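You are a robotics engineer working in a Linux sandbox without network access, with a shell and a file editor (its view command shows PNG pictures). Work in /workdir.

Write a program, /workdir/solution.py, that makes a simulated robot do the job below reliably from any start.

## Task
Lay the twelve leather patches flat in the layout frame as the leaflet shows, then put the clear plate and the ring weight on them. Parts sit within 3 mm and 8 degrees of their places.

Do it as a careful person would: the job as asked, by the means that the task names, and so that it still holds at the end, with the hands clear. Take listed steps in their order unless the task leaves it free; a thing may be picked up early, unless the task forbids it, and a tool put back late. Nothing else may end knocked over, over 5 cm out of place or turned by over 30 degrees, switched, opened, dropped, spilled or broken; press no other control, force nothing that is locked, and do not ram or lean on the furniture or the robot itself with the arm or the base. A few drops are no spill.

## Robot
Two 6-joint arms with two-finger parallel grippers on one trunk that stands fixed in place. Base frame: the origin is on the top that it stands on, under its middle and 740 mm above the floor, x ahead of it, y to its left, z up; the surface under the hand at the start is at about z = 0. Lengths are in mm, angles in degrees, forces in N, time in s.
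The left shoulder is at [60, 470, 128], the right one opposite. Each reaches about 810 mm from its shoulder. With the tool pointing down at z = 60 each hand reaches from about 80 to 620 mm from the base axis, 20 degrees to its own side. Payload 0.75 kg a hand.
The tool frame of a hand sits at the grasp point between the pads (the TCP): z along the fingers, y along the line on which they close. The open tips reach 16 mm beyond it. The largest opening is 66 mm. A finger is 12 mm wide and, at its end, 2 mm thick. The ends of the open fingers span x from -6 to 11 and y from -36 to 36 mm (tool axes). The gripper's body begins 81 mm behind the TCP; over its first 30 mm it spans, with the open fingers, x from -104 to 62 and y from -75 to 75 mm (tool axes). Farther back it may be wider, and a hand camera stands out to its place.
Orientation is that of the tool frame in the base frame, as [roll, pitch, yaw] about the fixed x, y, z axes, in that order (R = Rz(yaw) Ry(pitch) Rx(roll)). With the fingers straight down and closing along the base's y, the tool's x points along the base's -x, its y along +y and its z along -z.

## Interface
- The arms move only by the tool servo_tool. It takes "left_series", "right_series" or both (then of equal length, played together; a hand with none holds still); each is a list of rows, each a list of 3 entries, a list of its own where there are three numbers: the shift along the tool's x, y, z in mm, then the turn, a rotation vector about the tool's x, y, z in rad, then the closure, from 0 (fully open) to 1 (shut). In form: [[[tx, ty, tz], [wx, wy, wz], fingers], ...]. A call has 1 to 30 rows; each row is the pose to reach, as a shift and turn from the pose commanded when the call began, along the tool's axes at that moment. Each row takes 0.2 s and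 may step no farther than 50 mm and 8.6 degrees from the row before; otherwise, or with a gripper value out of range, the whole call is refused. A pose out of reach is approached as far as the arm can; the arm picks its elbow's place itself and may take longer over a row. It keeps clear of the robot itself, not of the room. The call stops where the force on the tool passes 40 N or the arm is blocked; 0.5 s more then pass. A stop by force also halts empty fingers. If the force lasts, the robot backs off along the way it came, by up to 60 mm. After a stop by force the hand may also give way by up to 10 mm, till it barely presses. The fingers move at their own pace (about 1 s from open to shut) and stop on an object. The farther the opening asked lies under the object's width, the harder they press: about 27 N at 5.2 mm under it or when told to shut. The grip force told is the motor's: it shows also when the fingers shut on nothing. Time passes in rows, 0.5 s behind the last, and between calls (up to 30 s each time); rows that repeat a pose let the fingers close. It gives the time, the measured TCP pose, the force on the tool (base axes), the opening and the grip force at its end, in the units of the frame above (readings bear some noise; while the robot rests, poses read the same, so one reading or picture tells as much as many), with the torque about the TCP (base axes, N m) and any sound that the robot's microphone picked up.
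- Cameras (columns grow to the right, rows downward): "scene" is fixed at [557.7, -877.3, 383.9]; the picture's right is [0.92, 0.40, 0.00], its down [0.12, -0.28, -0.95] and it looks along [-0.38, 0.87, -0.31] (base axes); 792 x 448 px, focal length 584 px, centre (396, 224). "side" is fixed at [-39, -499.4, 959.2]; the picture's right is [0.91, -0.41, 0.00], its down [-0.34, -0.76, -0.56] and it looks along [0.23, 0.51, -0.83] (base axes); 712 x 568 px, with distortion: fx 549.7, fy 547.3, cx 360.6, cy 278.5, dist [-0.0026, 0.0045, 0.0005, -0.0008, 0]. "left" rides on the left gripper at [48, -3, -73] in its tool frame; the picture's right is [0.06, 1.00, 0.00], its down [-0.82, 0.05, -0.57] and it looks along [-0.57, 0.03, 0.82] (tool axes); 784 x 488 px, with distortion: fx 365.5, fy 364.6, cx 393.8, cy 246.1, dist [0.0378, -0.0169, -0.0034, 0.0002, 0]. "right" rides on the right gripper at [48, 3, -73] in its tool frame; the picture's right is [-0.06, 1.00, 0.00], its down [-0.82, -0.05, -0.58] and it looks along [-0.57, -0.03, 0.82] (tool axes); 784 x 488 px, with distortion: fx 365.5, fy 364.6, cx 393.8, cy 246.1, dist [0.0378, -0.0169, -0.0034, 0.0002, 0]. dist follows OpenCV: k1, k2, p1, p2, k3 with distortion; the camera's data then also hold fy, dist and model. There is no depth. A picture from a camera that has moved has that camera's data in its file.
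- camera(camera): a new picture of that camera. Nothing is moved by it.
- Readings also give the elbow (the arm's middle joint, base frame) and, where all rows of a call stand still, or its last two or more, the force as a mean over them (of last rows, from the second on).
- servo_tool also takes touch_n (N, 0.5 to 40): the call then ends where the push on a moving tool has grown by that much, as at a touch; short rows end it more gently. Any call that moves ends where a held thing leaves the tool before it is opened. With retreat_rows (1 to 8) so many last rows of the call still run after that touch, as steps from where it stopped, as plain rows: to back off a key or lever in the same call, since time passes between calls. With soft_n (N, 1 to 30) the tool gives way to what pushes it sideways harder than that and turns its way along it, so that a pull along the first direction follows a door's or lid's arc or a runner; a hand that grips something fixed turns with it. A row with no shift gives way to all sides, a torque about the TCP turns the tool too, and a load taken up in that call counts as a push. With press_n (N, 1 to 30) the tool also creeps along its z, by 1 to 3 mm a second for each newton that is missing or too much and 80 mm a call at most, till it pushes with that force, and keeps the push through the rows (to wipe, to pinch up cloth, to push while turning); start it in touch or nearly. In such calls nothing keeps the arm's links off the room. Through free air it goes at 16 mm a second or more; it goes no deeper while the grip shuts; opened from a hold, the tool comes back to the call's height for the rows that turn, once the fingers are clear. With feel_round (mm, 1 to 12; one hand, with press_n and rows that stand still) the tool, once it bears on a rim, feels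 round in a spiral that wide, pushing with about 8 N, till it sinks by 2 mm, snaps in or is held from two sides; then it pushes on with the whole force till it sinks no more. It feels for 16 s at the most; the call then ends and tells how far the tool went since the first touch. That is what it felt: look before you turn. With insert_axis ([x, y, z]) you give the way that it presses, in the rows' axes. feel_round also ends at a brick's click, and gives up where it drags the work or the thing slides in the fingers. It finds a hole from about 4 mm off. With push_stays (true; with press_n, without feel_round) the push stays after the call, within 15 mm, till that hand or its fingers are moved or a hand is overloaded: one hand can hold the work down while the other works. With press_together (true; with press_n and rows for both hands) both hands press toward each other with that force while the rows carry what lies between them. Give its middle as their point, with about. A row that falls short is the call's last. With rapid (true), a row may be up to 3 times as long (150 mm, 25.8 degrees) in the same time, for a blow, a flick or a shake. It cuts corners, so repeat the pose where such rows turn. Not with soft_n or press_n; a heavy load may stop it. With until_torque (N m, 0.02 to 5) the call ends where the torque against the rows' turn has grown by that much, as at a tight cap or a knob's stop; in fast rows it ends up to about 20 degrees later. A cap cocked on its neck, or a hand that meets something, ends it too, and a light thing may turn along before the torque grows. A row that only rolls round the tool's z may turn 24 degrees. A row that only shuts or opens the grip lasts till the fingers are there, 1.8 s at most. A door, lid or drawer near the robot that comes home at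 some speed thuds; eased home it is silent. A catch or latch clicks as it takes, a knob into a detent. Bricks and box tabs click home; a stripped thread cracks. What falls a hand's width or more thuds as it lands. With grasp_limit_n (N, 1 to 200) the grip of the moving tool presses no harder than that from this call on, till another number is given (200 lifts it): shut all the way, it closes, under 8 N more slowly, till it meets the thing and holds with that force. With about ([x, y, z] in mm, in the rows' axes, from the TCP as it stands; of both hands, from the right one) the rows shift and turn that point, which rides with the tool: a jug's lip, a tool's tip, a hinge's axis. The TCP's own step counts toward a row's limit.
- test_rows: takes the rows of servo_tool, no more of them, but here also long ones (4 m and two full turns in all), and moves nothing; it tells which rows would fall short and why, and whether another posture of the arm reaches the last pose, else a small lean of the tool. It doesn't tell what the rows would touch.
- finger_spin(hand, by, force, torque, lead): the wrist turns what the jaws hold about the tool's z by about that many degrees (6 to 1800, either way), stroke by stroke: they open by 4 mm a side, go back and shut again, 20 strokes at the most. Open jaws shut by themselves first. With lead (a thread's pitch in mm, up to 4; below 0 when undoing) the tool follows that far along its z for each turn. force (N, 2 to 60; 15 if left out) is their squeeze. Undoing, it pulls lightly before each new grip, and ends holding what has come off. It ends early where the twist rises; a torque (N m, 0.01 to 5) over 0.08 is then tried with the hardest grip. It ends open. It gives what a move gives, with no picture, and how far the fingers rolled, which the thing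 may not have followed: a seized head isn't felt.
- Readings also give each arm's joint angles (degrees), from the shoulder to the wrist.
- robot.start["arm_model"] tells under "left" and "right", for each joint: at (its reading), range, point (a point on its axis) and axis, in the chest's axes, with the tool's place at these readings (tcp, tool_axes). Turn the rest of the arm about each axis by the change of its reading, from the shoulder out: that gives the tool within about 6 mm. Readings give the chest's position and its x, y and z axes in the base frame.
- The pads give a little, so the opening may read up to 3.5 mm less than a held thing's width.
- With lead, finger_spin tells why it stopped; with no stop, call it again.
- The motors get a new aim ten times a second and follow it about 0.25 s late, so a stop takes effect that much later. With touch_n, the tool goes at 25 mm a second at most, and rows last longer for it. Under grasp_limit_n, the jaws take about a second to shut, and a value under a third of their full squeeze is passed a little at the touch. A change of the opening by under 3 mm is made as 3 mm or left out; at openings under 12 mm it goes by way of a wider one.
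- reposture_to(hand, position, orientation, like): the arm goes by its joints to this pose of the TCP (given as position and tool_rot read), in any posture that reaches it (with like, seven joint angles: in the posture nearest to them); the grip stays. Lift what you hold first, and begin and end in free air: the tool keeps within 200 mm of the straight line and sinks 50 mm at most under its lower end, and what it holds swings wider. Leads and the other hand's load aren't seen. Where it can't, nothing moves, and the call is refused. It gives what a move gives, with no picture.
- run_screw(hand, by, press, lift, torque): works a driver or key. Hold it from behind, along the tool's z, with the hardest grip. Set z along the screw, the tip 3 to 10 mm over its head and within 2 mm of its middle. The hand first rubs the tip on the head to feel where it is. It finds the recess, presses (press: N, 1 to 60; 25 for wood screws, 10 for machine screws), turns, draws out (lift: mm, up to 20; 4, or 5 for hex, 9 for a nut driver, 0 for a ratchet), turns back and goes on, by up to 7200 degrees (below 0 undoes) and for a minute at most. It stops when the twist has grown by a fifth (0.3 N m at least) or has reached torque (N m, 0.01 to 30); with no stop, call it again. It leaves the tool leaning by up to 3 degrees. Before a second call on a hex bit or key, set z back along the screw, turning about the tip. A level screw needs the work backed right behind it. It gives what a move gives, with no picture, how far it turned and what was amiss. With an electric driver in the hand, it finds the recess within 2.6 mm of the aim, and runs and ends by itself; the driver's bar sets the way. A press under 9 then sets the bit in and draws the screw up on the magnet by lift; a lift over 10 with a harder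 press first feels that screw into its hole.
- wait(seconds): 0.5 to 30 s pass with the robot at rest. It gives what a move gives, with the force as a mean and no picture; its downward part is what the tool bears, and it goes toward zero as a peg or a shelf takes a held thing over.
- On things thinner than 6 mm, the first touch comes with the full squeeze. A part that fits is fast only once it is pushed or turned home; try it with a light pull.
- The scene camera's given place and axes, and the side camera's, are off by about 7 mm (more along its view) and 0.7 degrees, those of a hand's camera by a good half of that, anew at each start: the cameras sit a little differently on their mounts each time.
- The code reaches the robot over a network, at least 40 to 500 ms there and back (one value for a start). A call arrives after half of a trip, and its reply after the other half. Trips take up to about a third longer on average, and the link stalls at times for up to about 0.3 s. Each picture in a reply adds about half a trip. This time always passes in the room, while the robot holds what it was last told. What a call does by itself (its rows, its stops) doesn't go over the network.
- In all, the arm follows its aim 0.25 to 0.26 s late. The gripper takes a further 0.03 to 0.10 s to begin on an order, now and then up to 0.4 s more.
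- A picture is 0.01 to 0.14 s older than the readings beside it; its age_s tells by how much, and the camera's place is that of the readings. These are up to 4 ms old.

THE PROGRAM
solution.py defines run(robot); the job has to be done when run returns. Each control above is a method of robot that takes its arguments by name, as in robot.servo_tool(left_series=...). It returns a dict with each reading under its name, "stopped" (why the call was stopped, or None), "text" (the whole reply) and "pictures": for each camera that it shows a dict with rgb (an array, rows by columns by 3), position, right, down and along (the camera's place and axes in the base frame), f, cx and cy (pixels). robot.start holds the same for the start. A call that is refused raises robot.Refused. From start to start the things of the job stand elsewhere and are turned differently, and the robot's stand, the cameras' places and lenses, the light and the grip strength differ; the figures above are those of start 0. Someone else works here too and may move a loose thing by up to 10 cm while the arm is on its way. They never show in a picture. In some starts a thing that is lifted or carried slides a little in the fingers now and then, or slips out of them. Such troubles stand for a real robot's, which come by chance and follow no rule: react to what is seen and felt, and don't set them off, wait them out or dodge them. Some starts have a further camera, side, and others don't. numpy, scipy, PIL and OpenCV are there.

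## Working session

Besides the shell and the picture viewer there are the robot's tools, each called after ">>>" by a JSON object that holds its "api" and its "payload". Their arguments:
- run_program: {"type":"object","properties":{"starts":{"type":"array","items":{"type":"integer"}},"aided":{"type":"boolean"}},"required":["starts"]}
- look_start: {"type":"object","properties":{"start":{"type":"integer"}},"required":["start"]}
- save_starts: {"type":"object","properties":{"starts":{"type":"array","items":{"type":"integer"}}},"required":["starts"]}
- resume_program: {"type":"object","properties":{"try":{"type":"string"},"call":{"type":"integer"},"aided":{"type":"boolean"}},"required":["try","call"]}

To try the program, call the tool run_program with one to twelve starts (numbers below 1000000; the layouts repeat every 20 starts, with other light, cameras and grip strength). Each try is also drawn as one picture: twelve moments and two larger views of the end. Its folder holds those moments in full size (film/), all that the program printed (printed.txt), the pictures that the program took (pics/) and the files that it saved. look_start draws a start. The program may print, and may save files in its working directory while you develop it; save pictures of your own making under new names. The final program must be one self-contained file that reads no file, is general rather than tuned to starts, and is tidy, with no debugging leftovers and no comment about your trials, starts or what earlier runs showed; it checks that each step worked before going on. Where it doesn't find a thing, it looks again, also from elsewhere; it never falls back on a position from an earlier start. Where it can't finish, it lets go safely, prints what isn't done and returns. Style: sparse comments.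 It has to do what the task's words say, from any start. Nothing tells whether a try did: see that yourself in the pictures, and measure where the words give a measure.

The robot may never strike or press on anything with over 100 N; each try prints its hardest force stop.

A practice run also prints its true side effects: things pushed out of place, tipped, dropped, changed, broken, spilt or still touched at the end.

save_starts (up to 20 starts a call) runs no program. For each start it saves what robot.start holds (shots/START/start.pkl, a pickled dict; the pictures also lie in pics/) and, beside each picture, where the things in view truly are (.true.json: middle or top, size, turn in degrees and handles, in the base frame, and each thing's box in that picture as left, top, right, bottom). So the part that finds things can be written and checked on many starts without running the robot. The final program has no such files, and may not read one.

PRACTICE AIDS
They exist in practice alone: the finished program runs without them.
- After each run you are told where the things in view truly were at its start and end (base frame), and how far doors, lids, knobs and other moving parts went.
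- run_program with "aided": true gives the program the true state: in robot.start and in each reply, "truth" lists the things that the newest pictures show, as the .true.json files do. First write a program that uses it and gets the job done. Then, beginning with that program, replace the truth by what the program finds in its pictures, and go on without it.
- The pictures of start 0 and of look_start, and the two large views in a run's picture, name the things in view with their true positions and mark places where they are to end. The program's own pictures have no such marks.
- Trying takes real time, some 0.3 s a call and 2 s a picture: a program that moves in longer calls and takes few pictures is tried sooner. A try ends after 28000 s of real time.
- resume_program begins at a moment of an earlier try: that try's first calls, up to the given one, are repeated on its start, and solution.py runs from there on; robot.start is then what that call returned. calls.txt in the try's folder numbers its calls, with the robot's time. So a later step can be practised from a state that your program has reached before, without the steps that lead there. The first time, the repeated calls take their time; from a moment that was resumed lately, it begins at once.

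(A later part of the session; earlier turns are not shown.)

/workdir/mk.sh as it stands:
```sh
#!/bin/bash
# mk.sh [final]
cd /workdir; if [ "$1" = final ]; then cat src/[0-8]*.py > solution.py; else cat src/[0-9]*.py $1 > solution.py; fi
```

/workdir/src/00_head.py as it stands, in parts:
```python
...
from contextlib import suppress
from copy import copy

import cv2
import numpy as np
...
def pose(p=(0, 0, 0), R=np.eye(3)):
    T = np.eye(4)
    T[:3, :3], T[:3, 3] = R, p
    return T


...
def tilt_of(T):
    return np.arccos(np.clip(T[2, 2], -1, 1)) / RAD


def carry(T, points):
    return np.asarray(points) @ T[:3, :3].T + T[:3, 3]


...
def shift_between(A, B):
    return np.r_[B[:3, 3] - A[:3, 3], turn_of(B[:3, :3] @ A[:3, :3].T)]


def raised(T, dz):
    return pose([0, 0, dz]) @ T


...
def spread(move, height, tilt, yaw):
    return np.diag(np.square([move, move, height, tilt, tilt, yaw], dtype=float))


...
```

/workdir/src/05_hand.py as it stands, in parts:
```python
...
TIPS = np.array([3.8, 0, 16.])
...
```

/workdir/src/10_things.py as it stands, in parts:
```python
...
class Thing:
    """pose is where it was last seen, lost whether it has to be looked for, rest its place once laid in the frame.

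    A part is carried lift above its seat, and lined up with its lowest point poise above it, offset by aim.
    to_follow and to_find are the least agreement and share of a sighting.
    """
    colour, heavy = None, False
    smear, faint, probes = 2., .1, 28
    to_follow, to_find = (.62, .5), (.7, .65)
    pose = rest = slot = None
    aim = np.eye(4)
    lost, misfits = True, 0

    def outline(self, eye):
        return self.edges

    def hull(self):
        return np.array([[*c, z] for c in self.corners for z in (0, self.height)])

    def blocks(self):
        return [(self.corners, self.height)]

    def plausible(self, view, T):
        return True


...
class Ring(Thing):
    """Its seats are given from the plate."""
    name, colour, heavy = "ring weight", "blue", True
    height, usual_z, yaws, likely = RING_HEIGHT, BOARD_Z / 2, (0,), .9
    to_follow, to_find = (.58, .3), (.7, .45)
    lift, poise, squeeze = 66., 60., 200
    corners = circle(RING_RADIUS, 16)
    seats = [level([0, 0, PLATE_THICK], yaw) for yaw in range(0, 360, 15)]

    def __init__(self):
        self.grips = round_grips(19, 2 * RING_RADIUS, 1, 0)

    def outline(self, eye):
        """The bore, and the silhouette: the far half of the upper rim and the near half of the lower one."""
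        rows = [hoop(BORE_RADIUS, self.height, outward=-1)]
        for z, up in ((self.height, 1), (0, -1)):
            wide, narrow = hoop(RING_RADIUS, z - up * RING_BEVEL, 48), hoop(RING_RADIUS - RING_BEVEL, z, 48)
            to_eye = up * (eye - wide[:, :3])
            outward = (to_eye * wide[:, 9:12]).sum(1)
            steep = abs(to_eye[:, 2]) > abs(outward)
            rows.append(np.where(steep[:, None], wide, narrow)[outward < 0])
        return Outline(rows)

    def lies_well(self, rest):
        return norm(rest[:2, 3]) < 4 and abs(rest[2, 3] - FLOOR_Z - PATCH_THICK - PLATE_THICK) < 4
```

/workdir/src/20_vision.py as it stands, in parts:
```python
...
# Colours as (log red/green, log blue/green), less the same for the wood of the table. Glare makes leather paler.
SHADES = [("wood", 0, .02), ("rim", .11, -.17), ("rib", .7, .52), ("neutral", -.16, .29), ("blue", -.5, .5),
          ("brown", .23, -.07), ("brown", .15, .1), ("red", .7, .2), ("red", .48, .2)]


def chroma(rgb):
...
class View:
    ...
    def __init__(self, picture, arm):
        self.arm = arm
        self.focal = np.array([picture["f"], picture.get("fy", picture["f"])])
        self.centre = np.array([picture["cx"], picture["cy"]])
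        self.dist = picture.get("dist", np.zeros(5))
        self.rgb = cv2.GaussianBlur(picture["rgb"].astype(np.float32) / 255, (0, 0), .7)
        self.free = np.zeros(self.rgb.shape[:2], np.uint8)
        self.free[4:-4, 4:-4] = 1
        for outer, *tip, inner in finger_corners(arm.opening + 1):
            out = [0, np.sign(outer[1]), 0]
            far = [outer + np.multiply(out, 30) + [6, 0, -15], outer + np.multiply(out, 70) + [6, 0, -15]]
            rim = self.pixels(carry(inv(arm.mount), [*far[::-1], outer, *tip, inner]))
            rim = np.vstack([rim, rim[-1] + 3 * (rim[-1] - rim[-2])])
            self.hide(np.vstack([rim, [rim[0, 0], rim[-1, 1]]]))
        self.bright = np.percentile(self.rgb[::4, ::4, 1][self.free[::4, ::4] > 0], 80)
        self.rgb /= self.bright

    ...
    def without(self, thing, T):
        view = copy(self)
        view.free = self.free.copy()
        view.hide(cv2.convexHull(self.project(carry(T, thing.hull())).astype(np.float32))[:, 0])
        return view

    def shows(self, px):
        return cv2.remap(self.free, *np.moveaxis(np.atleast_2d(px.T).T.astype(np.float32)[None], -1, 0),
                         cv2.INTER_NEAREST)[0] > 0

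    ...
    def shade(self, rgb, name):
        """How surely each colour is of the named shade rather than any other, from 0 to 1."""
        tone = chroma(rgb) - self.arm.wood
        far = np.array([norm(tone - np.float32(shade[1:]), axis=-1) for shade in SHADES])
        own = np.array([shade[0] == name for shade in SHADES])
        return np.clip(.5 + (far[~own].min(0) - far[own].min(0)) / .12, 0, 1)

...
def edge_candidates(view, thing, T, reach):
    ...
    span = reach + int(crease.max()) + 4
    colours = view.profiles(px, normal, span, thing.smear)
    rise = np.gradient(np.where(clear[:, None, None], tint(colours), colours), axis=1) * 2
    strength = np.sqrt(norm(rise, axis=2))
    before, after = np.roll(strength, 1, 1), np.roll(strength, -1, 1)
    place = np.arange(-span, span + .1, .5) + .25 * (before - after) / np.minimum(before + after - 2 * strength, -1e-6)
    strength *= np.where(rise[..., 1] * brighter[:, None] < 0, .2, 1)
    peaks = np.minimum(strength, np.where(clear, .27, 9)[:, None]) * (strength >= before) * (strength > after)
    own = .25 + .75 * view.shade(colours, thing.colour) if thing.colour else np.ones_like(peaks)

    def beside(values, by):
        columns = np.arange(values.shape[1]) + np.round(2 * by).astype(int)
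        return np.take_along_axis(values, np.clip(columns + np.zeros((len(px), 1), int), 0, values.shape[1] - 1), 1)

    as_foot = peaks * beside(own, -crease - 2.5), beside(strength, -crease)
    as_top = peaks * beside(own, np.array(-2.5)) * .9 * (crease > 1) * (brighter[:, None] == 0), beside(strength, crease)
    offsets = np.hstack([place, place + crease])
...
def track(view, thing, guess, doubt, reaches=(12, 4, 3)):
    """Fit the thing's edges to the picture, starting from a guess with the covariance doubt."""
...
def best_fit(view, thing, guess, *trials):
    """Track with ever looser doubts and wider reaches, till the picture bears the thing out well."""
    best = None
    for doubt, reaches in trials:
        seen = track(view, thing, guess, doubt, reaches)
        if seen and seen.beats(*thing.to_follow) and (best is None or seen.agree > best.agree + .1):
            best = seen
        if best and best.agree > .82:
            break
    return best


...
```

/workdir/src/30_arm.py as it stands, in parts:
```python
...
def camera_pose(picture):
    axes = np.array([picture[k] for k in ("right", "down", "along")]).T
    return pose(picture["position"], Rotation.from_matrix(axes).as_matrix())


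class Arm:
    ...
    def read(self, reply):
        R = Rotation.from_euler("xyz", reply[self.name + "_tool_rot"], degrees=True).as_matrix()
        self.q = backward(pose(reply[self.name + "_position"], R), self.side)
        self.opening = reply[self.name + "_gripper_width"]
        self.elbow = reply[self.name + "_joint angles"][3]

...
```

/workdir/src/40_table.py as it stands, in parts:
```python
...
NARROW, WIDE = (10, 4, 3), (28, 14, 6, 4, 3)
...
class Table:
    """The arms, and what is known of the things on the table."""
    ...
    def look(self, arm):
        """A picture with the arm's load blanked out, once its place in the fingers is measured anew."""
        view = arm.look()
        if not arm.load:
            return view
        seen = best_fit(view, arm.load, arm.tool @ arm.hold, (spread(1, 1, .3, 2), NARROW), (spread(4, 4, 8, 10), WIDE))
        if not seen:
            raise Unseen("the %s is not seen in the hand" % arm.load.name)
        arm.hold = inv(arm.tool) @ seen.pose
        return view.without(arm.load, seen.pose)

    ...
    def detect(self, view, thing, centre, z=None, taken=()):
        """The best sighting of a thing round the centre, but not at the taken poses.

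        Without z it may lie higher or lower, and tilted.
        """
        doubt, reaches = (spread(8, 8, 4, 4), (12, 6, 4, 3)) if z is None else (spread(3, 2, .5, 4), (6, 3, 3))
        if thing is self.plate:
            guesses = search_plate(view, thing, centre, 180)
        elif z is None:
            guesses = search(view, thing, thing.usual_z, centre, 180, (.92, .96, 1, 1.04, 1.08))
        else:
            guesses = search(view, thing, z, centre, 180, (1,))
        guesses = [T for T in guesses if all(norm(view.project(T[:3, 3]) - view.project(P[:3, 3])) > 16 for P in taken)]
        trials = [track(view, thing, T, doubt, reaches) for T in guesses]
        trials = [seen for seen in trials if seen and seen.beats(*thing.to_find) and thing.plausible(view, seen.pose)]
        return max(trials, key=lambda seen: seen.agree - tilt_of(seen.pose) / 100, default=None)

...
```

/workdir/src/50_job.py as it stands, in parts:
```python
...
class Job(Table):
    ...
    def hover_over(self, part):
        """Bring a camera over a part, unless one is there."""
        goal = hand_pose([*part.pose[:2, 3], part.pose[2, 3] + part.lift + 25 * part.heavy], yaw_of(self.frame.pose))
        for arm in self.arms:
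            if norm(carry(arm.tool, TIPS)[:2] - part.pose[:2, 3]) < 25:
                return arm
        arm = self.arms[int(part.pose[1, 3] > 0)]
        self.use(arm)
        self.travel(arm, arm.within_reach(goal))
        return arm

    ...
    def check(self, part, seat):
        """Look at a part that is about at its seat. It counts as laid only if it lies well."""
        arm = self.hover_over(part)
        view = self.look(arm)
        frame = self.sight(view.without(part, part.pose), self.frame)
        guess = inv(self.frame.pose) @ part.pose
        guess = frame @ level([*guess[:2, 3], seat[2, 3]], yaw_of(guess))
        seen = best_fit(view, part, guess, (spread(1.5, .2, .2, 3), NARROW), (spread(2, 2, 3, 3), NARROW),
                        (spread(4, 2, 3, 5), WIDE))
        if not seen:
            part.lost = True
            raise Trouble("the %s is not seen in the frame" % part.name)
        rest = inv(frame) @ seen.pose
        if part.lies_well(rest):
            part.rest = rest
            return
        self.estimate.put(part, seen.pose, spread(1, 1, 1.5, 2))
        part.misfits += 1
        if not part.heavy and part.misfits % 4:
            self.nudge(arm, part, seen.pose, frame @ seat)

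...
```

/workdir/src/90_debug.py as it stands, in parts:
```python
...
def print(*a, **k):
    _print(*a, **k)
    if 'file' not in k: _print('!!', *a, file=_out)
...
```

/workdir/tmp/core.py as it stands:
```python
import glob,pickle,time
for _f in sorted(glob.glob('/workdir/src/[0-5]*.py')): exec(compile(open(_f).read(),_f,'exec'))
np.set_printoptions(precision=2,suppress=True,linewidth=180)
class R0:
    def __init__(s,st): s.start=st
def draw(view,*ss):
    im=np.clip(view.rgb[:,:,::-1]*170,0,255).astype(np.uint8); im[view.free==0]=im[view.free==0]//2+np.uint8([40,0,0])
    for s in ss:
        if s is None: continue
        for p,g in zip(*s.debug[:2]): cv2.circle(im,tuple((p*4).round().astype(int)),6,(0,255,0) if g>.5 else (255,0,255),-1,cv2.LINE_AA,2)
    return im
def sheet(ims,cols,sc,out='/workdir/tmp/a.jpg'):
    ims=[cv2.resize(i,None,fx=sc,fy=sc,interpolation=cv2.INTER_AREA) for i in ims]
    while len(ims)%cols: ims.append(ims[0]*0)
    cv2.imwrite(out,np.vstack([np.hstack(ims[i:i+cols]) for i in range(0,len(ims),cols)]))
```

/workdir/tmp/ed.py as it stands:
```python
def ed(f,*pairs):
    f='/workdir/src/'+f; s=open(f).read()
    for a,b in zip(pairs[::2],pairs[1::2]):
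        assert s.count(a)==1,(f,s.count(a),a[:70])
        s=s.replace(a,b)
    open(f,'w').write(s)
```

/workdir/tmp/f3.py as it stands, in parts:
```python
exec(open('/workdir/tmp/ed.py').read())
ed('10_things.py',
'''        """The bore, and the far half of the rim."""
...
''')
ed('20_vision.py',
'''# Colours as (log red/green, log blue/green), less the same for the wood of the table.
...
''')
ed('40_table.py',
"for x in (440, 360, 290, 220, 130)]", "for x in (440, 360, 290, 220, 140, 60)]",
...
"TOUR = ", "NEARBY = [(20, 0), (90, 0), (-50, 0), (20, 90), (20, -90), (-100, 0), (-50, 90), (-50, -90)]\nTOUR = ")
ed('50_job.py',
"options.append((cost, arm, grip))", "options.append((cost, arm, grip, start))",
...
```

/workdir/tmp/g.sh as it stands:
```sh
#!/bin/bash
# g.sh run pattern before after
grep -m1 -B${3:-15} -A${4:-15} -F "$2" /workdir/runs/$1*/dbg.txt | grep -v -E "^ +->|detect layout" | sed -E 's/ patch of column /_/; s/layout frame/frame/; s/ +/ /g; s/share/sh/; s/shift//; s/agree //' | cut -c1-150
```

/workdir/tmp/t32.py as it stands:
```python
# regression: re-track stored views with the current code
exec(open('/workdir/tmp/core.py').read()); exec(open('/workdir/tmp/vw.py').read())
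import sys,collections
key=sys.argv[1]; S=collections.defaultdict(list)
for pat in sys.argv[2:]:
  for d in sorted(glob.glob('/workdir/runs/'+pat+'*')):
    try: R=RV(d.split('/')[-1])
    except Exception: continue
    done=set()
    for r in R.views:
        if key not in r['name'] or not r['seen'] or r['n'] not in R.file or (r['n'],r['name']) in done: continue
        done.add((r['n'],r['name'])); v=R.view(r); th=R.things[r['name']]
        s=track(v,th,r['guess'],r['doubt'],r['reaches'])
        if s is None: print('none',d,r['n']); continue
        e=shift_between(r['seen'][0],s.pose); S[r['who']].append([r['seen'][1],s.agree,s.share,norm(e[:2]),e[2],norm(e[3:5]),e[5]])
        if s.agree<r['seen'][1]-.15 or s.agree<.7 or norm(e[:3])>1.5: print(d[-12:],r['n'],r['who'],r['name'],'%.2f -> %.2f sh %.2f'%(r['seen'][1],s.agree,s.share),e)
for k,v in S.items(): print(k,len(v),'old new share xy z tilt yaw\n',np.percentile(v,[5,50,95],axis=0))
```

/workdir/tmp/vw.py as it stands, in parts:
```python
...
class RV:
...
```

View /workdir/tmp/a.jpg

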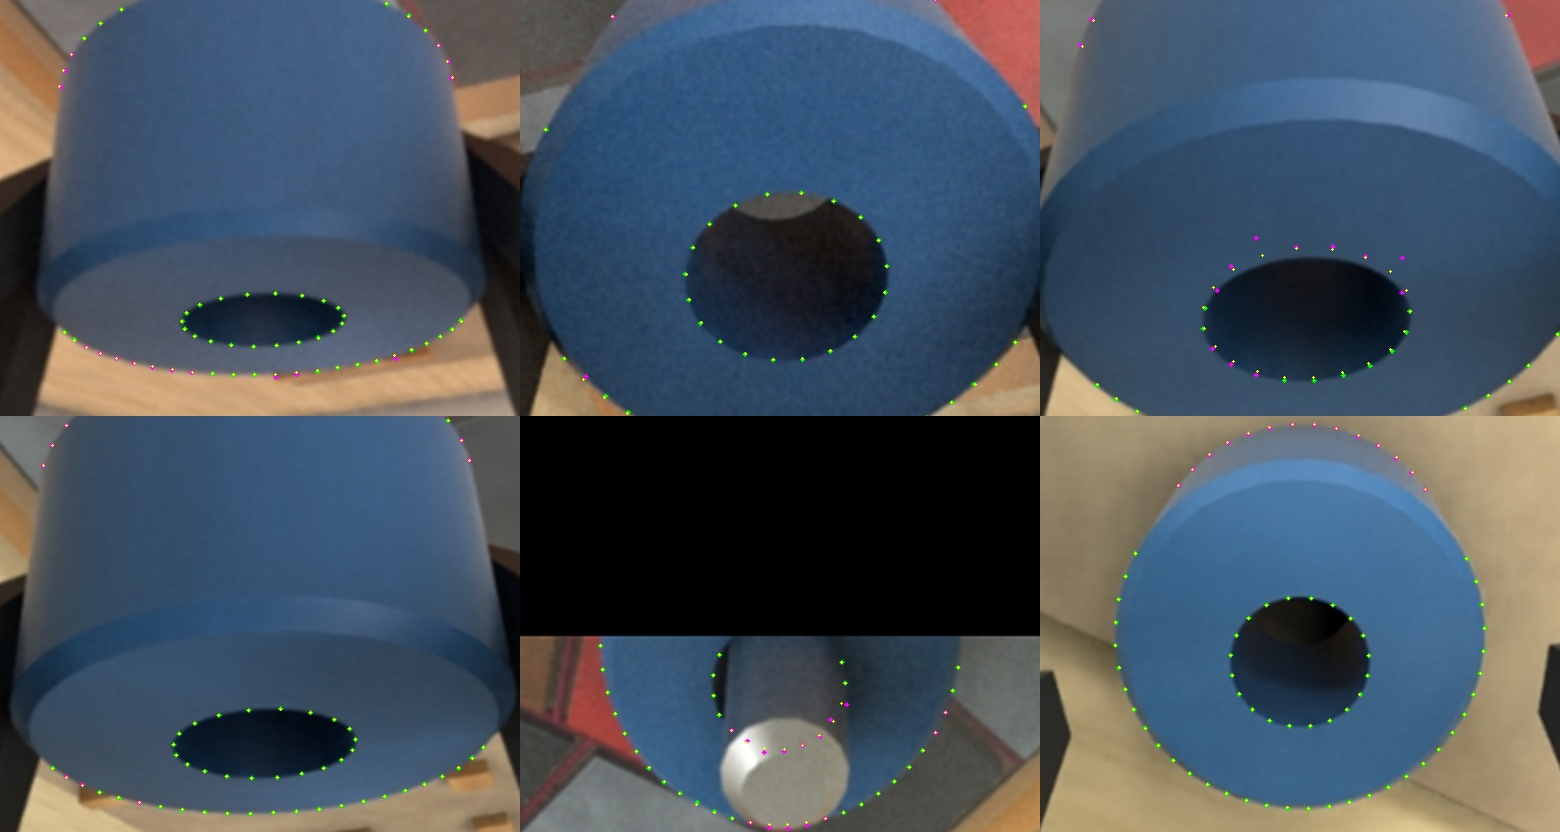

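```bash
cd /workdir && cat > tmp/f4.py <<'EOF'
exec(open('/workdir/tmp/ed.py').read())
ed('10_things.py',
'''    to_follow and to_find are the least agreement and share of a sighting.
''','''    to_follow and to_find are the least agreement and share of a sighting. An edge beside a wrong colour counts
    by off_colour; sway is how far the thing usually tilts in the fingers.
''',
"    smear, faint, probes = 2., .1, 28\n", "    smear, faint, probes, off_colour, sway = 2., .1, 28, .25, .3\n",
"    to_follow, to_find = (.58, .3), (.7, .45)\n", "    off_colour, sway, to_follow, to_find = .8, 3., (.6, .3), (.75, .45)\n")
ed('20_vision.py',
"own = .25 + .75 * view.shade(colours, thing.colour) if thing.colour else np.ones_like(peaks)",
"own = np.interp(view.shade(colours, thing.colour), (0, 1), (thing.off_colour, 1)) if thing.colour else 1 + 0 * peaks",
'else 1 + 0 * peaks', 'else np.ones_like(peaks)')
ed('40_table.py',
'''        seen = best_fit(view, arm.load, arm.tool @ arm.hold, (spread(1, 1, .3, 2), NARROW), (spread(4, 4, 8, 10), WIDE))
''','''        seen = best_fit(view, arm.load, arm.tool @ arm.hold, (spread(1, 1, arm.load.sway, 2), NARROW),
                        (spread(4, 4, 8, 10), WIDE))
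''')
ed('50_job.py',
"            if norm(carry(arm.tool, TIPS)[:2] - part.pose[:2, 3]) < 25:", "            if norm(carry(arm.tool, TIPS)[:2] - part.pose[:2, 3]) < 25 and tilt_of(arm.tool) > 168:",
'''        guess = inv(self.frame.pose) @ part.pose
''','''        if part is self.ring:
            view = view.without(self.plate, frame @ self.plate.rest)
        guess = inv(self.frame.pose) @ part.pose
''')
EOF
python3 tmp/f4.py; cat > tmp/t34.py <<'EOF'
exec(open('/workdir/tmp/core.py').read()); exec(open('/workdir/tmp/vw.py').read())
import sys
for d in sorted(glob.glob('/workdir/runs/02[48]*')):
    R=RV(d.split('/')[-1]); done=set(); out=[]; hold=None; H=[]
    for r in R.views:
        if 'ring' not in r['name'] or not r['seen'] or r['n'] not in R.file or r['n'] in done: continue
        done.add(r['n']); v=R.view(r); th=R.things[r['name']]
        if r['who']=='look':
            g=r['guess'] if hold is None else r['tool']@hold
            s=best_fit(v,th,g,(spread(1,1,th.sway,2),NARROW),(spread(4,4,8,10),WIDE))
            if not s: out.append('L!'); continue
            hold=inv(r['tool'])@s.pose; out.append('L%.2f'%s.agree); H.append(shift_between(r['guess'] if not H else r['tool']@h0,s.pose)); h0=hold
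        else:
            hold=None
            if r['who']=='check': v=v.without(R.things['clear plate'],raised(r['guess'],-5.5))
            s=track(v,th,r['guess'],r['doubt'],r['reaches']); out.append(r['who'][0]+'%.2f/%.1f'%(s.agree,s.share))
    print(d[-12:],*out[:9],'..',*out[9:][-3:]); 
    if H: print('     first',H[0],'then',np.abs(H[1:]).max(0) if H[1:] else '')
EOF
python3 tmp/t34.py
```

```text
024_start106 s0.99/1.0 s0.99/1.0 L0.98 L0.98 L0.98 L0.96 L0.98 L0.98 L0.98 .. L0.98 c0.94/0.7
     first [-0.45 -0.5   0.69  0.15 -0.16  0.  ] then [0.11 0.14 0.04 0.06 0.05 0.  ]
024_start107 s1.00/0.8 s1.00/0.9 L0.98 L1.00 L1.00 L1.00 L1.00 L1.00 L0.98 .. L1.00 L1.00 c0.84/0.6
     first [ 1.23  0.59  1.38  1.   -0.29 -0.  ] then [0.36 0.64 0.17 4.16 2.49 0.01]
024_start108 s1.00/1.0 s1.00/1.0 L1.00 L1.00 L1.00 L0.98 L1.00 L1.00 c0.80/0.7 ..
     first [ 1.23  0.14  0.41 -0.37  0.43  0.  ] then [0.03 0.06 0.06 0.05 0.05 0.  ]
024_start109 ..
024_start116 s1.00/1.0 s1.00/1.0 L1.00 L1.00 L1.00 L1.00 c0.87/0.7 ..
     first [ 0.29  0.7   2.39  0.43  0.3  -0.  ] then [0.02 0.13 0.06 0.04 0.17 0.  ]
024_start120 s1.00/1.0 s1.00/1.0 L0.98 L0.94 L0.97 L1.00 L1.00 L0.99 L0.95 .. c0.96/0.7
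     first [ 0.82 -0.95  0.5  -7.12 -2.13  0.03] then [0.05 0.05 0.01 0.15 0.08 0.  ]Traceback (most recent call last):
  File "/workdir/tmp/t34.py", line 16, in <module>
    s=track(v,th,r['guess'],r['doubt'],r['reaches']); out.append(r['who'][0]+'%.2f/%.1f'%(s.agree,s.share))
                                                                                          ^^^^^^^
AttributeError: 'NoneType' object has no attribute 'agree'
```

```bash
cd /workdir && sed -i "s|out.append(r\['who'\]\[0\]+'%.2f/%.1f'%(s.agree,s.share))|out.append(r['who'][0]+('%.2f/%.1f'%(s.agree,s.share) if s else '!'))|; s|02\[48\]\*|028*|" tmp/t34.py && python3 tmp/t34.py; python3 tmp/t32.py brown 028 024_start10 | tail -22; python3 tmp/t32.py red 028 | tail -16
```

```text
028_start109 s0.98/0.8 s0.98/0.8 L0.98 L0.99 L1.00 c! ..
     first [-0.42 -0.29 -0.73  0.4  -0.22 -0.  ] then [0.07 0.09 0.05 0.05 0.05 0.  ]
028_start110 ..
028_start111 s0.98/0.8 s0.98/0.8 L1.00 L1.00 L1.00 L1.00 c0.90/0.3 ..
     first [-0.47 -1.14 -0.82  0.29 -0.56 -0.  ] then [0.07 0.06 0.02 0.05 0.04 0.  ]
028_start112 s0.98/0.9 s1.00/1.0 L1.00 L1.00 L1.00 L1.00 c0.87/0.5 ..
     first [ 0.52  1.52  1.9   0.13 -0.04 -0.  ] then [0.04 0.06 0.02 0.17 0.17 0.  ]
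028_start113 s0.98/0.9 s0.98/0.9 L0.97 s0.03/1.0 s0.99/0.9 s0.96/1.0 s1.00/0.8 s1.00/1.0 s0.98/0.9 .. s1.00/0.8 s0.96/1.0 s1.00/0.8
     first [-0.29  0.2  -0.08  0.1  -0.04 -0.  ] then 
028_start117 s1.00/0.7 s1.00/0.8 L1.00 L0.98 L0.97 L0.98 L0.98 c0.95/0.3 ..
     first [-0.39  0.3   0.2  -0.97 -0.54  0.  ] then [0.06 0.17 0.06 0.82 0.27 0.  ]
028_start110 140 sight brown patch of column 1 0.00 -> 0.00 sh 1.00 [0. 0. 0. 0. 0. 0.]
028_start112 133 check brown patch of column 1 0.67 -> 0.67 sh 1.00 [-0.01 -0.01  0.   -0.    0.    0.02]
028_start113 156 check brown patch of column 1 0.97 -> 0.75 sh 1.00 [-1.82  0.14 -0.04 -0.01  0.02  0.57]
024_start106 120 sight brown patch of column 1 0.00 -> 0.00 sh 1.00 [0. 0. 0. 0. 0. 0.]
024_start108 709 review brown patch of column 1 1.00 -> 0.62 sh 0.57 [-0.03 -0.87 -0.09  0.08  0.    0.09]
sight 53 old new share xy z tilt yaw
 [[ 0.86  0.91  1.    0.   -0.    0.   -0.  ]
 [ 1.    1.    1.    0.    0.    0.    0.  ]
 [ 1.    1.    1.    0.01  0.    0.    0.  ]]
look 63 old new share xy z tilt yaw
 [[ 0.87  0.87  0.77  0.   -0.    0.   -0.  ]
 [ 1.    1.    0.8   0.    0.    0.    0.  ]
 [ 1.    1.    0.83  0.    0.    0.    0.  ]]
check 16 old new share xy z tilt yaw
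 [[ 0.82  0.73  1.    0.   -0.01  0.   -0.  ]
 [ 0.97  0.97  1.    0.   -0.    0.    0.  ]
 [ 1.    1.    1.    0.47  0.    0.01  0.16]]
review 19 old new share xy z tilt yaw
 [[ 0.81  0.78  0.56  0.   -0.05  0.   -0.51]
 [ 0.92  1.    1.    0.03 -0.    0.01  0.  ]
 [ 1.    1.    1.    0.52  0.01  0.05  0.19]]
sight 36 old new share xy z tilt yaw
 [[1. 1. 1. 0. 0. 0. 0.]
 [1. 1. 1. 0. 0. 0. 0.]
 [1. 1. 1. 0. 0. 0. 0.]]
look 48 old new share xy z tilt yaw
 [[0.97 0.97 0.74 0.   0.   0.   0.  ]
 [1.   1.   0.77 0.   0.   0.   0.  ]
 [1.   1.   0.81 0.   0.   0.   0.  ]]
check 16 old new share xy z tilt yaw
 [[ 0.89  0.89  1.    0.    0.    0.   -0.  ]
 [ 1.    1.    1.    0.    0.    0.    0.  ]
 [ 1.    1.    1.    0.    0.    0.    0.  ]]
review 19 old new share xy z tilt yaw
 [[ 0.95  0.95  0.33  0.   -0.    0.   -0.  ]
 [ 1.    1.    1.    0.    0.    0.    0.  ]
 [ 1.    1.    1.    0.    0.    0.    0.  ]]
```

```bash
cd /workdir && cat > tmp/f5.py <<'EOF'
exec(open('/workdir/tmp/ed.py').read())
ed('20_vision.py',
'''("blue", -.5, .5),
          ("brown", .23, -.07), ("brown", .15, .1), ("red", .7, .2), ("red", .48, .2)]
''','''("blue", -.5, .5),
          ("brown", .23, -.07), ("red", .7, .2)]
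PALE_SHADES = [("brown", .15, .1), ("red", .48, .2)]
''',
"        self.arm = arm\n", "        self.arm, self.shades = arm, SHADES\n",
'''    def shows(self, px):''','''    def in_glare(self):
        view = copy(self)
        view.shades = SHADES + PALE_SHADES
        return view

    def shows(self, px):''',
"axis=-1) for shade in SHADES]", "axis=-1) for shade in self.shades]",
"== name for shade in SHADES]", "== name for shade in self.shades]",
'''    for doubt, reaches in trials:
        seen = track(view, thing, guess, doubt, reaches)
''','''    for lit, (doubt, reaches) in product([view, view.in_glare()] if thing.colour else [view], trials):
        seen = track(lit, thing, guess, doubt, reaches)
''')
ed('00_head.py', "from copy import copy\n", "from copy import copy\nfrom itertools import product\n")
ed('40_table.py', '''        doubt, reaches = (spread(8, 8, 4, 4)''', '''        view = view.in_glare()
        doubt, reaches = (spread(8, 8, 4, 4)''')
EOF
python3 tmp/f5.py; python3 - <<'EOF'
exec(open('/workdir/tmp/core.py').read()); exec(open('/workdir/tmp/vw.py').read())
R=RV('028_start110')
r=dict([q for q in R.views if q['n']==140][0]); p=R.log[149][2]['pictures']['left']; r['n']=149
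p0=R.log[140][2]['pictures']['left']; r['cam']=r['cam']@inv(camera_pose(p0))@camera_pose(p); r['opening']=66
v=R.view(r); s=Table.detect(type('T',(),dict(plate=None)),v,R.things['brown patch of column 1'],(110,30)); print(s and (s.agree,s.share,shift_between(pose(),s.pose)))
EOF
cat tmp/rest.py; python3 tmp/rest.py 028; cat tmp/stat.py | head -30; python3 tmp/stat.py 028
```

```text
(np.float64(0.999941656821304), np.float64(1.0), array([ 83.53, -20.09,   1.2 ,  -0.51,   0.9 ,  -3.96]))
import re,sys,glob,collections,numpy as np
np.set_printoptions(precision=1,suppress=True,linewidth=200)
out=collections.defaultdict(list); num=lambda s:np.array(s.split(),float)
for pat in sys.argv[1:]:
  for f in sorted(glob.glob('/workdir/runs/'+pat+'*/dbg.txt')):
    up=None
    for l in open(f):
        m=re.match(r'\s+plan (\w+).* yaw (\S+) at',l)
        if m: plan=m[1][0]+m[2]
        m=re.match(r'\s+lined up \[(.*)\]',l)
        if m: up=num(m[1])
        m=re.match(r'\s+REST (.*?) (True|False) \[(.*?)\]',l)
        if m and up is not None:
            r=num(m[3]); out[m[1]].append('%s%s(%.1f %.1f|%.1f %.1f)'%('' if m[2]=='True' else '!!',plan,up[0],up[1],r[0],r[1])); up=None
for k,v in out.items(): print(k.replace(' patch of column ',''),' '.join(v))
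black1 l0(0.0 0.3|-0.1 -0.0) l0(-0.3 0.2|-0.8 0.1) l0(-0.1 -0.1|-0.1 0.1) l0(-0.0 -0.7|-0.2 -0.7) l0(-0.2 -0.0|-0.3 -0.1) l0(-0.4 -0.2|-1.0 0.2)
grey1 l0(0.1 -0.3|-0.6 0.3) l0(-0.1 0.1|-0.1 0.8) l0(0.5 0.1|0.4 -0.0) l0(-0.3 -0.2|-0.7 0.1) l0(-0.2 0.2|-0.8 1.3) l0(-0.1 0.1|-0.4 0.8)
brown1 l0(0.2 0.3|0.5 0.3) l0(0.0 -0.5|-0.0 -0.2) l0(-0.1 0.1|-0.3 -0.0) l0(0.3 -0.4|0.3 -0.1) l0(-0.3 -0.2|0.5 -0.5)
red2 l6(-0.2 0.0|-0.1 -0.3) l6(0.3 0.3|0.2 -0.1) l6(-0.1 -0.3|-0.3 -0.5) l6(-0.3 -0.0|-0.8 -0.4) l6(0.2 0.2|0.4 0.1)
black2 l6(0.2 -0.2|-0.7 -0.1) l6(0.5 0.2|-0.0 -0.3) r6(-0.4 -0.2|-0.1 -0.0) l6(-0.3 -0.6|-0.1 -0.3) l6(0.2 -0.1|-0.3 -0.0)
grey2 l-82(-0.3 -0.1|0.1 -1.5) l6(0.2 -0.5|1.4 -0.5) l-82(-0.7 0.0|-0.3 -1.2) l6(-0.2 -0.8|0.0 -0.8) l6(-0.2 0.4|0.7 0.1)
brown3 r-5(-0.1 -0.3|-0.2 -0.0) r-5(0.7 -0.4|0.5 -0.3) r-5(-0.2 -0.3|0.3 -0.2) r-5(-0.2 -0.6|-0.5 -0.4) r-5(-0.3 -0.7|-0.7 0.0)
red3 l-5(-0.1 -0.3|1.4 -0.2) l-5(0.4 0.3|0.3 0.0) l-5(0.6 0.1|1.1 0.1) l-5(0.0 -0.4|-0.3 -0.0) l-5(0.6 0.1|0.3 0.0)
black3 l-5(0.2 -0.3|0.7 -0.0) l-5(-0.6 0.2|1.0 0.2) l-5(0.1 -0.1|-0.7 -0.3) l-5(-0.2 0.1|0.5 -0.7) l-5(-0.0 0.2|-0.5 -0.2)
black4 r4(0.5 0.2|0.2 0.1) r4(0.3 0.2|-0.1 -0.0) r4(0.2 0.2|0.2 0.0) r4(-0.1 0.1|-0.6 -0.0) r4(-0.0 0.1|-0.3 -0.0)
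grey4 r4(0.3 -0.5|-0.1 -0.5) r4(0.6 0.5|0.1 0.2) r4(0.5 -0.2|0.2 0.4) r4(-0.0 0.3|0.3 0.4) r4(0.3 0.2|-0.3 -0.0)
red4 l79(-0.2 0.0|-0.2 -0.1) l4(-0.0 -0.2|0.1 -0.3) r4(-0.2 -0.4|-0.0 -0.8) r4(-0.1 -0.2|-0.2 -0.3) l4(0.4 0.4|1.5 -0.4)
clear plate l0(-0.4 0.2|-0.4 0.3) l0(-0.0 -0.2|0.3 0.2) l0(-0.2 -0.4|-0.7 0.4) l0(0.4 -0.3|-0.9 0.2) l180(-0.7 0.1|-0.4 -0.9)
ring weight r30(-0.0 0.2|-0.1 1.3) r30(0.5 0.4|0.3 1.0) r30(0.4 0.5|-1.5 -1.3) l-45(0.3 0.2|-1.9 0.5)
import re,sys,glob,collections,numpy as np
np.set_printoptions(precision=2,suppress=True,linewidth=200)
out=collections.defaultdict(list)
for pat in sys.argv[1:]:
  for f in sorted(glob.glob('/workdir/runs/'+pat+'*/dbg.txt')):
    last=None
    for l in open(f):
        m=re.match(r'\s+(look|sight|check|review|<dictcomp>) (.*?): agree (\S+) share (\S+)',l)
        if m:
            kind=m[2].split()[0] if 'patch' in m[2] else m[2]; key=(m[1],kind)
            if last==(key,m[2]): out[key][-1]=max(out[key][-1],(float(m[3]),float(m[4])))
            else: out[key].append((float(m[3]),float(m[4])))
            last=(key,m[2])
        else: last=None
for k in sorted(out):
    a=np.array(out[k]); print(k,len(a),'agree',np.percentile(a[:,0],[0,3,10,50]),'share',np.percentile(a[:,1],[0,3,50]))
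('check', 'black') 21 agree [0.84 0.85 0.86 0.98] share [1. 1. 1.]
('check', 'brown') 10 agree [0.83 0.84 0.87 0.97] share [1. 1. 1.]
('check', 'clear plate') 5 agree [0.86 0.86 0.87 0.89] share [0.45 0.45 0.46]
('check', 'grey') 16 agree [0.96 0.97 0.99 1.  ] share [1. 1. 1.]
('check', 'red') 16 agree [0.84 0.87 0.95 1.  ] share [1. 1. 1.]
('check', 'ring weight') 4 agree [0.65 0.66 0.67 0.73] share [0.67 0.69 0.92]
('look', 'black') 73 agree [0.88 0.9  0.96 1.  ] share [0.76 0.76 0.8 ]
('look', 'brown') 38 agree [0.85 0.87 0.89 1.  ] share [0.77 0.77 0.8 ]
('look', 'clear plate') 20 agree [0.8  0.81 0.82 0.94] share [0.23 0.23 0.26]
('look', 'grey') 48 agree [0.85 0.96 0.97 1.  ] share [0.78 0.78 0.81]
('look', 'red') 48 agree [0.92 0.97 0.99 1.  ] share [0.74 0.74 0.77]
('look', 'ring weight') 17 agree [0.52 0.63 0.75 0.85] share [0.8  0.81 0.82]
('review', 'black') 20 agree [0.74 0.75 0.77 0.85] share [0.8  0.85 1.  ]
('review', 'brown') 11 agree [0.74 0.76 0.81 0.9 ] share [0.52 0.54 1.  ]
('review', 'grey') 19 agree [0.9  0.91 0.97 1.  ] share [0.45 0.45 0.73]
('review', 'red') 19 agree [0.89 0.93 0.99 1.  ] share [0.31 0.32 1.  ]
('sight', 'black') 62 agree [0.97 0.98 1.   1.  ] share [1. 1. 1.]
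('sight', 'brown') 34 agree [0.   0.88 0.98 1.  ] share [1. 1. 1.]
('sight', 'clear plate') 10 agree [0.85 0.86 0.89 0.93] share [0.41 0.41 0.45]
('sight', 'grey') 32 agree [0.94 0.99 0.99 1.  ] share [1. 1. 1.]
('sight', 'layout frame') 346 agree [0.84 0.88 0.9  0.97] share [0.07 0.11 0.29]
('sight', 'red') 36 agree [0.98 1.   1.   1.  ] share [1. 1. 1.]
('sight', 'ring weight') 20 agree [0.   0.52 0.94 1.  ] share [1. 1. 1.]
```

```bash
cd /workdir && echo "RESUME='/workdir/runs/028_start113/ck_493.pkl'" > tmp/e12.py && ./mk.sh tmp/e12.py && ls runs/028_start113/ck_49* runs/028_start110/ck_14*; sed -n '490,496p' runs/028_start113/calls.txt | cut -c1-100
```

```text
runs/028_start110/ck_143.pkl
runs/028_start113/ck_493.pkl
490 649.1 s servo_tool
491 649.3 s camera
492 651.3 s servo_tool
493 651.5 s camera
494 658.2 s servo_tool
495 658.4 s camera
496 659.7 s servo_tool
```

>>> {"api": "resume_program", "payload": {"try": "runs/028_start113", "call": 493}}

```text
start 113: the program ran to its end; ended at 696 s after 46 calls; force stops 0; side effects: none; picture: runs/030_start113/film.png
truly, at the start (base frame, mm): layout frame middle [336.0, 59.0, 19.0], turned -98.0 degrees; leather patch middle [235.0, -243.0, 19.0], turned -82.0 degrees; leather patch middle [256.0, 274.0, 19.0], turned -101.0 degrees; leather patch middle [306.0, -244.0, 19.0], turned -85.0 degrees; leather patch middle [333.0, 364.0, 19.0], turned -95.0 degrees; leather patch middle [307.0, -156.0, 19.0], turned -76.0 degrees; leather patch middle [251.0, 449.0, 19.0], turned -98.0 degrees; leather patch middle [311.0, -328.0, 19.0], turned -86.0 degrees; leather patch middle [334.0, 280.0, 19.0], turned -78.0 degrees; leather patch middle [326.0, 451.0, 19.0], turned -103.0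 degrees; leather patch middle [235.0, -157.0, 19.0], turned -83.0 degrees; leather patch middle [232.0, -328.0, 19.0], turned -94.0 degrees; leather patch middle [252.0, 364.0, 19.0], turned -79.0 degrees; pressing plate middle [455.0, 367.0, 51.0], turned -89.0 degrees; ring weight middle [398.0, -273.0, 25.0], turned 84.0 degrees; patch board middle [373.0, 366.0, 11.0], turned -89.0 degrees
truly, at the end (base frame, mm): layout frame middle [336.0, 59.0, 19.0], turned -98.0 degrees; leather patch middle [302.0, 141.0, 18.0], turned -99.0 degrees; leather patch middle [345.0, 138.0, 18.0], turned -99.0 degrees; leather patch middle [390.0, 132.0, 18.0], turned -99.0 degrees; leather patch middle [299.0, 90.0, 18.0], turned -98.0 degrees; leather patch middle [344.0, 83.0, 18.0], turned -98.0 degrees; leather patch middle [385.0, 78.0, 18.0], turned -98.0 degrees; leather patch middle [286.0, 38.0, 18.0], turned -99.0 degrees; leather patch middle [326.0, 33.0, 18.0], turned -99.0 degrees; leather patch middle [369.0, 26.0, 18.0], turned -99.0 degrees; leather patch middle [282.0, -15.0, 18.0], turned -98.0 degrees; leather patch middle [326.0, -19.0, 18.0], turned -98.0 degrees; leather patch middle [368.0, -24.0, 18.0], turned -98.0 degrees; pressing plate middle [335.0, 59.0, 51.0], turned -98.0 degrees; ring weight middle [336.0, 60.0, 42.0], turned 52.0 degrees; patch board middle [373.0, 366.0, 11.0], turned -89.0 degrees
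done
cpu 2 s, nudges 0
```

```bash
cd /workdir && grep -v -E "^ +->" runs/030_start113/dbg.txt | cut -c1-140 | head -50; echo "RESUME='/workdir/runs/028_start110/ck_143.pkl'
def _run(L):
    job=Job(L); job.bring(job.patches[2])" > tmp/e12.py && ./mk.sh tmp/e12.py
```

```text
  review
      [pic 495 left]
      sight layout frame: agree 0.99 share 0.77 shift [-0.71  0.23  0.5   0.06 -0.01  0.09]
      review black patch of column 1: agree 0.59 share 0.97 shift [-0.41  0.84  0.11 -0.12 -0.05  0.02]
      review black patch of column 1: agree 0.59 share 0.97 shift [-0.41  0.84  0.1  -0.12 -0.05  0.02]
      review grey patch of column 1: agree 1.00 share 0.55 shift [ 0.02  1.1   0.11 -0.15  0.01 -0.06]
      review brown patch of column 1: agree 0.00 share 1.00 shift [ 0.03  0.45  0.05 -0.04  0.02 -0.2 ]
      review brown patch of column 1: agree 0.98 share 1.00 shift [-0.1   0.27 -0.08 -0.24  0.18 -0.01]
      review red patch of column 2: agree 1.00 share 1.00 shift [-0.25  0.25 -0.18 -0.09  0.08 -0.17]
      review black patch of column 2: agree 0.64 share 1.00 shift [-0.49  0.13 -0.02 -0.04 -0.08 -0.42]
      review black patch of column 2: agree 0.67 share 1.00 shift [-0.51  0.08  0.01 -0.01 -0.09 -0.27]
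      review grey patch of column 2: agree 1.00 share 1.00 shift [ 0.09  0.85  0.01  0.08 -0.02 -0.65]
      review brown patch of column 3: agree 0.21 share 1.00 shift [-0.4   0.12 -0.02  0.   -0.01 -0.05]
      review brown patch of column 3: agree 0.91 share 1.00 shift [-0.22 -0.04 -0.16  0.05  0.02 -0.38]
      review red patch of column 3: agree 0.91 share 1.00 shift [ 0.3   0.04 -0.11  0.07  0.11 -0.23]
      review black patch of column 3: agree 0.59 share 1.00 shift [ 0.61 -0.02  0.15 -0.04 -0.1   0.35]
      review black patch of column 3: agree 0.62 share 1.00 shift [ 0.51  0.36  0.1  -0.05 -0.08 -0.13]
      review black patch of column 4: agree 0.90 share 1.00 shift [ 0.   -0.78  0.01  0.03  0.03 -0.2 ]
      review grey patch of column 4: agree 1.00 share 0.73 shift [-0.17 -0.15 -0.04  0.06 -0.03 -0.01]
      review red patch of column 4: agree 1.00 share 0.45 shift [-0.18 -0.81  0.06  0.05 -0.09 -0.03]
      review red patch of column 4: agree 1.00 share 0.45 shift [-0.18 -0.81  0.06  0.05 -0.09 -0.03]
      [pic 497 left]
      sight layout frame: agree 0.99 share 0.42 shift [ 0.22 -0.45 -0.21 -0.04  0.01  0.11]
      review black patch of column 1: agree 1.00 share 0.54 shift [ 0.49  0.55  0.03 -0.04 -0.02  0.84]
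      review black patch of column 3: agree 0.82 share 1.00 shift [-0.61  0.39 -0.05  0.04 -0.02  0.61]
      review black patch of column 3: agree 0.82 share 1.00 shift [-0.61  0.39 -0.05  0.04 -0.02  0.61]
      review red patch of column 4: agree 1.00 share 0.83 shift [ 0.18 -0.19 -0.02  0.17  0.04 -0.76]
STEP ring weight call 497 t 655.5
  fetch ring weight
    plan left cost 0 width 54.0 play 12 tilt 0 yaw -30 at [93.42  6.99 -9.29 -3.63 -0.97  0.31]
      [pic 512 left]
      sight ring weight: agree 0.45 share 1.00 shift [ 2.89  0.78  3.07 -0.22 -3.03  3.06]
      sight ring weight: agree 0.82 share 1.00 shift [-1.02  4.17  7.72  3.5   1.74 10.8 ]
      settle True 0 [-1.72  0.9   0.33  0.55  0.08  0.19]
      [pic 514 left]
      sight ring weight: agree 0.88 share 1.00 shift [-0.35 -0.08  1.27 -1.    0.54  6.05]
      settle True 2 [-0.75  1.74  0.14  0.34  0.04  0.4 ]
      descend 1 [-0.22  0.76  1.55  0.12  0.03 -0.09]
      grip 0 -> 51.7
STEP ring weight call 520 t 673.5
  deliver left
      [pic 523 left]
      look ring weight: agree 1.00 share 0.78 shift [-0.27 -0.03  1.87  0.15  0.05 -0.  ]
      sight layout frame: agree 1.00 share 0.27 shift [ 0.7   0.88  0.71  0.13 -0.2   0.  ]
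      [pic 525 left]
      look ring weight: agree 1.00 share 0.78 shift [ 0.01 -0.17  0.09 -0.09 -0.    0.  ]
      sight layout frame: agree 1.00 share 0.27 shift [-0.01  0.04 -0.77  0.14 -0.04 -0.04]
      settle True 3 [ 0.22 -0.2  -0.12 -0.02 -0.06 -0.03]
      [pic 529 left]
      look ring weight: agree 1.00 share 0.78 shift [-0.01 -0.    0.01 -0.05  0.01  0.  ]
```

>>> {"api": "resume_program", "payload": {"try": "runs/028_start110", "call": 143}}

```text
start 110: the program ran to its end; ended at 239 s after 32 calls; force stops 0; side effects: none; picture: runs/031_start110/film.png
truly, at the start (base frame, mm): layout frame middle [339.0, 32.0, 19.0], turned -91.0 degrees; leather patch middle [245.0, -255.0, 19.0], turned -83.0 degrees; leather patch middle [252.0, 273.0, 19.0], turned -101.0 degrees; leather patch middle [316.0, -258.0, 19.0], turned -86.0 degrees; leather patch middle [329.0, 363.0, 19.0], turned -95.0 degrees; leather patch middle [318.0, -170.0, 19.0], turned -77.0 degrees; leather patch middle [247.0, 448.0, 19.0], turned -98.0 degrees; leather patch middle [319.0, -342.0, 19.0], turned -87.0 degrees; leather patch middle [329.0, 279.0, 19.0], turned -78.0 degrees; leather patch middle [323.0, 449.0, 19.0], turned -103.0 degrees; leather patch middle [247.0, -170.0, 19.0], turned -84.0 degrees; leather patch middle [240.0, -341.0, 19.0], turned -95.0 degrees; leather patch middle [248.0, 364.0, 19.0], turned -79.0 degrees; pressing plate middle [451.0, 365.0, 51.0], turned -89.0 degrees; ring weight middle [499.0, -233.0, 25.0], turned -5.0 degrees; patch board middle [361.0, -258.0, 9.0], turned -91.0 degrees
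truly, at the end (base frame, mm): layout frame middle [339.0, 32.0, 19.0], turned -91.0 degrees; leather patch middle [295.0, 109.0, 18.0], turned -91.0 degrees; leather patch middle [338.0, 111.0, 18.0], turned -92.0 degrees; leather patch middle [383.0, 112.0, 18.0], turned -91.0 degrees; leather patch middle [329.0, 363.0, 19.0], turned -95.0 degrees; leather patch middle [318.0, -170.0, 19.0], turned -77.0 degrees; leather patch middle [247.0, 448.0, 19.0], turned -98.0 degrees; leather patch middle [319.0, -342.0, 19.0], turned -87.0 degrees; leather patch middle [329.0, 279.0, 19.0], turned -78.0 degrees; leather patch middle [323.0, 449.0, 19.0], turned -103.0 degrees; leather patch middle [247.0, -170.0, 19.0], turned -84.0 degrees; leather patch middle [240.0, -341.0, 19.0], turned -95.0 degrees; leather patch middle [248.0, 364.0, 19.0], turned -79.0 degrees; pressing plate middle [451.0, 365.0, 51.0], turned -89.0 degrees; ring weight middle [499.0, -233.0, 25.0], turned -5.0 degrees; patch board middle [361.0, -258.0, 9.0], turned -91.0 degrees
cpu 3 s, nudges 0
```

```bash
cd /workdir && ./mk.sh && cp -r src tmp/bak/src_032
tmp/g.sh 028_start111 "left the tool" 4 22
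```

```text
 settle True 0 [-0.02 0.35 1.01 -0.01 -0.07 -0.09]
 descend 1 [-0.07 0.06 1.23 -0.1 -0.27 0.1 ]
 grip 0 -> 49.8
 [call 272] stopped in row 4 (left hand): the held thing left the tool; the commanded pose is now the measured one
!! again (call 272): left arm: stopped in row 4 (left hand): the held thing left the tool; the commanded pose is now the measured one
 grip 66.0 -> 65.8
 grip 66.0 -> 65.8
STEP red_3 call 275 t 409.8
 find red_3
 [pic 277 left]
 detect red_3: 0.91 sh 0.69  [292. 264. 13. 0. -0. 32.]
 detect black_3: 0.95 sh 1.00  [322. 438. 18. -0. -0. -14.]
 detect grey_4: 0.72 sh 1.00  [322. 145. 17. 0. 0. 175.]
 detect red_3: 1.00 sh 0.72  [292. 264. 10. 0. -0. 32.]
STEP red_3 call 277 t 411.7
 fetch red_3
 plan left cost 9 width 50.3 play 14 tilt 0 yaw -5 at [291.68 264.14 10.07 0.08 -0.4 32.14]
 [pic 279 left]
 sight red_3: 0.98 sh 1.00  [ 1.69 0.63 4.41 -0.78 -6.84 0.37]
 settle True 0 [ 0.23 0.62 1.09 0.06 -0.29 -0.33]
 [pic 281 left]
 sight red_3: 1.00 sh 1.00  [ 0.31 0.52 0.19 0.34 -1.05 0.06]
 settle True 0 [-0.28 -0.01 -0.51 -0.2 0.28 0.1 ]
```

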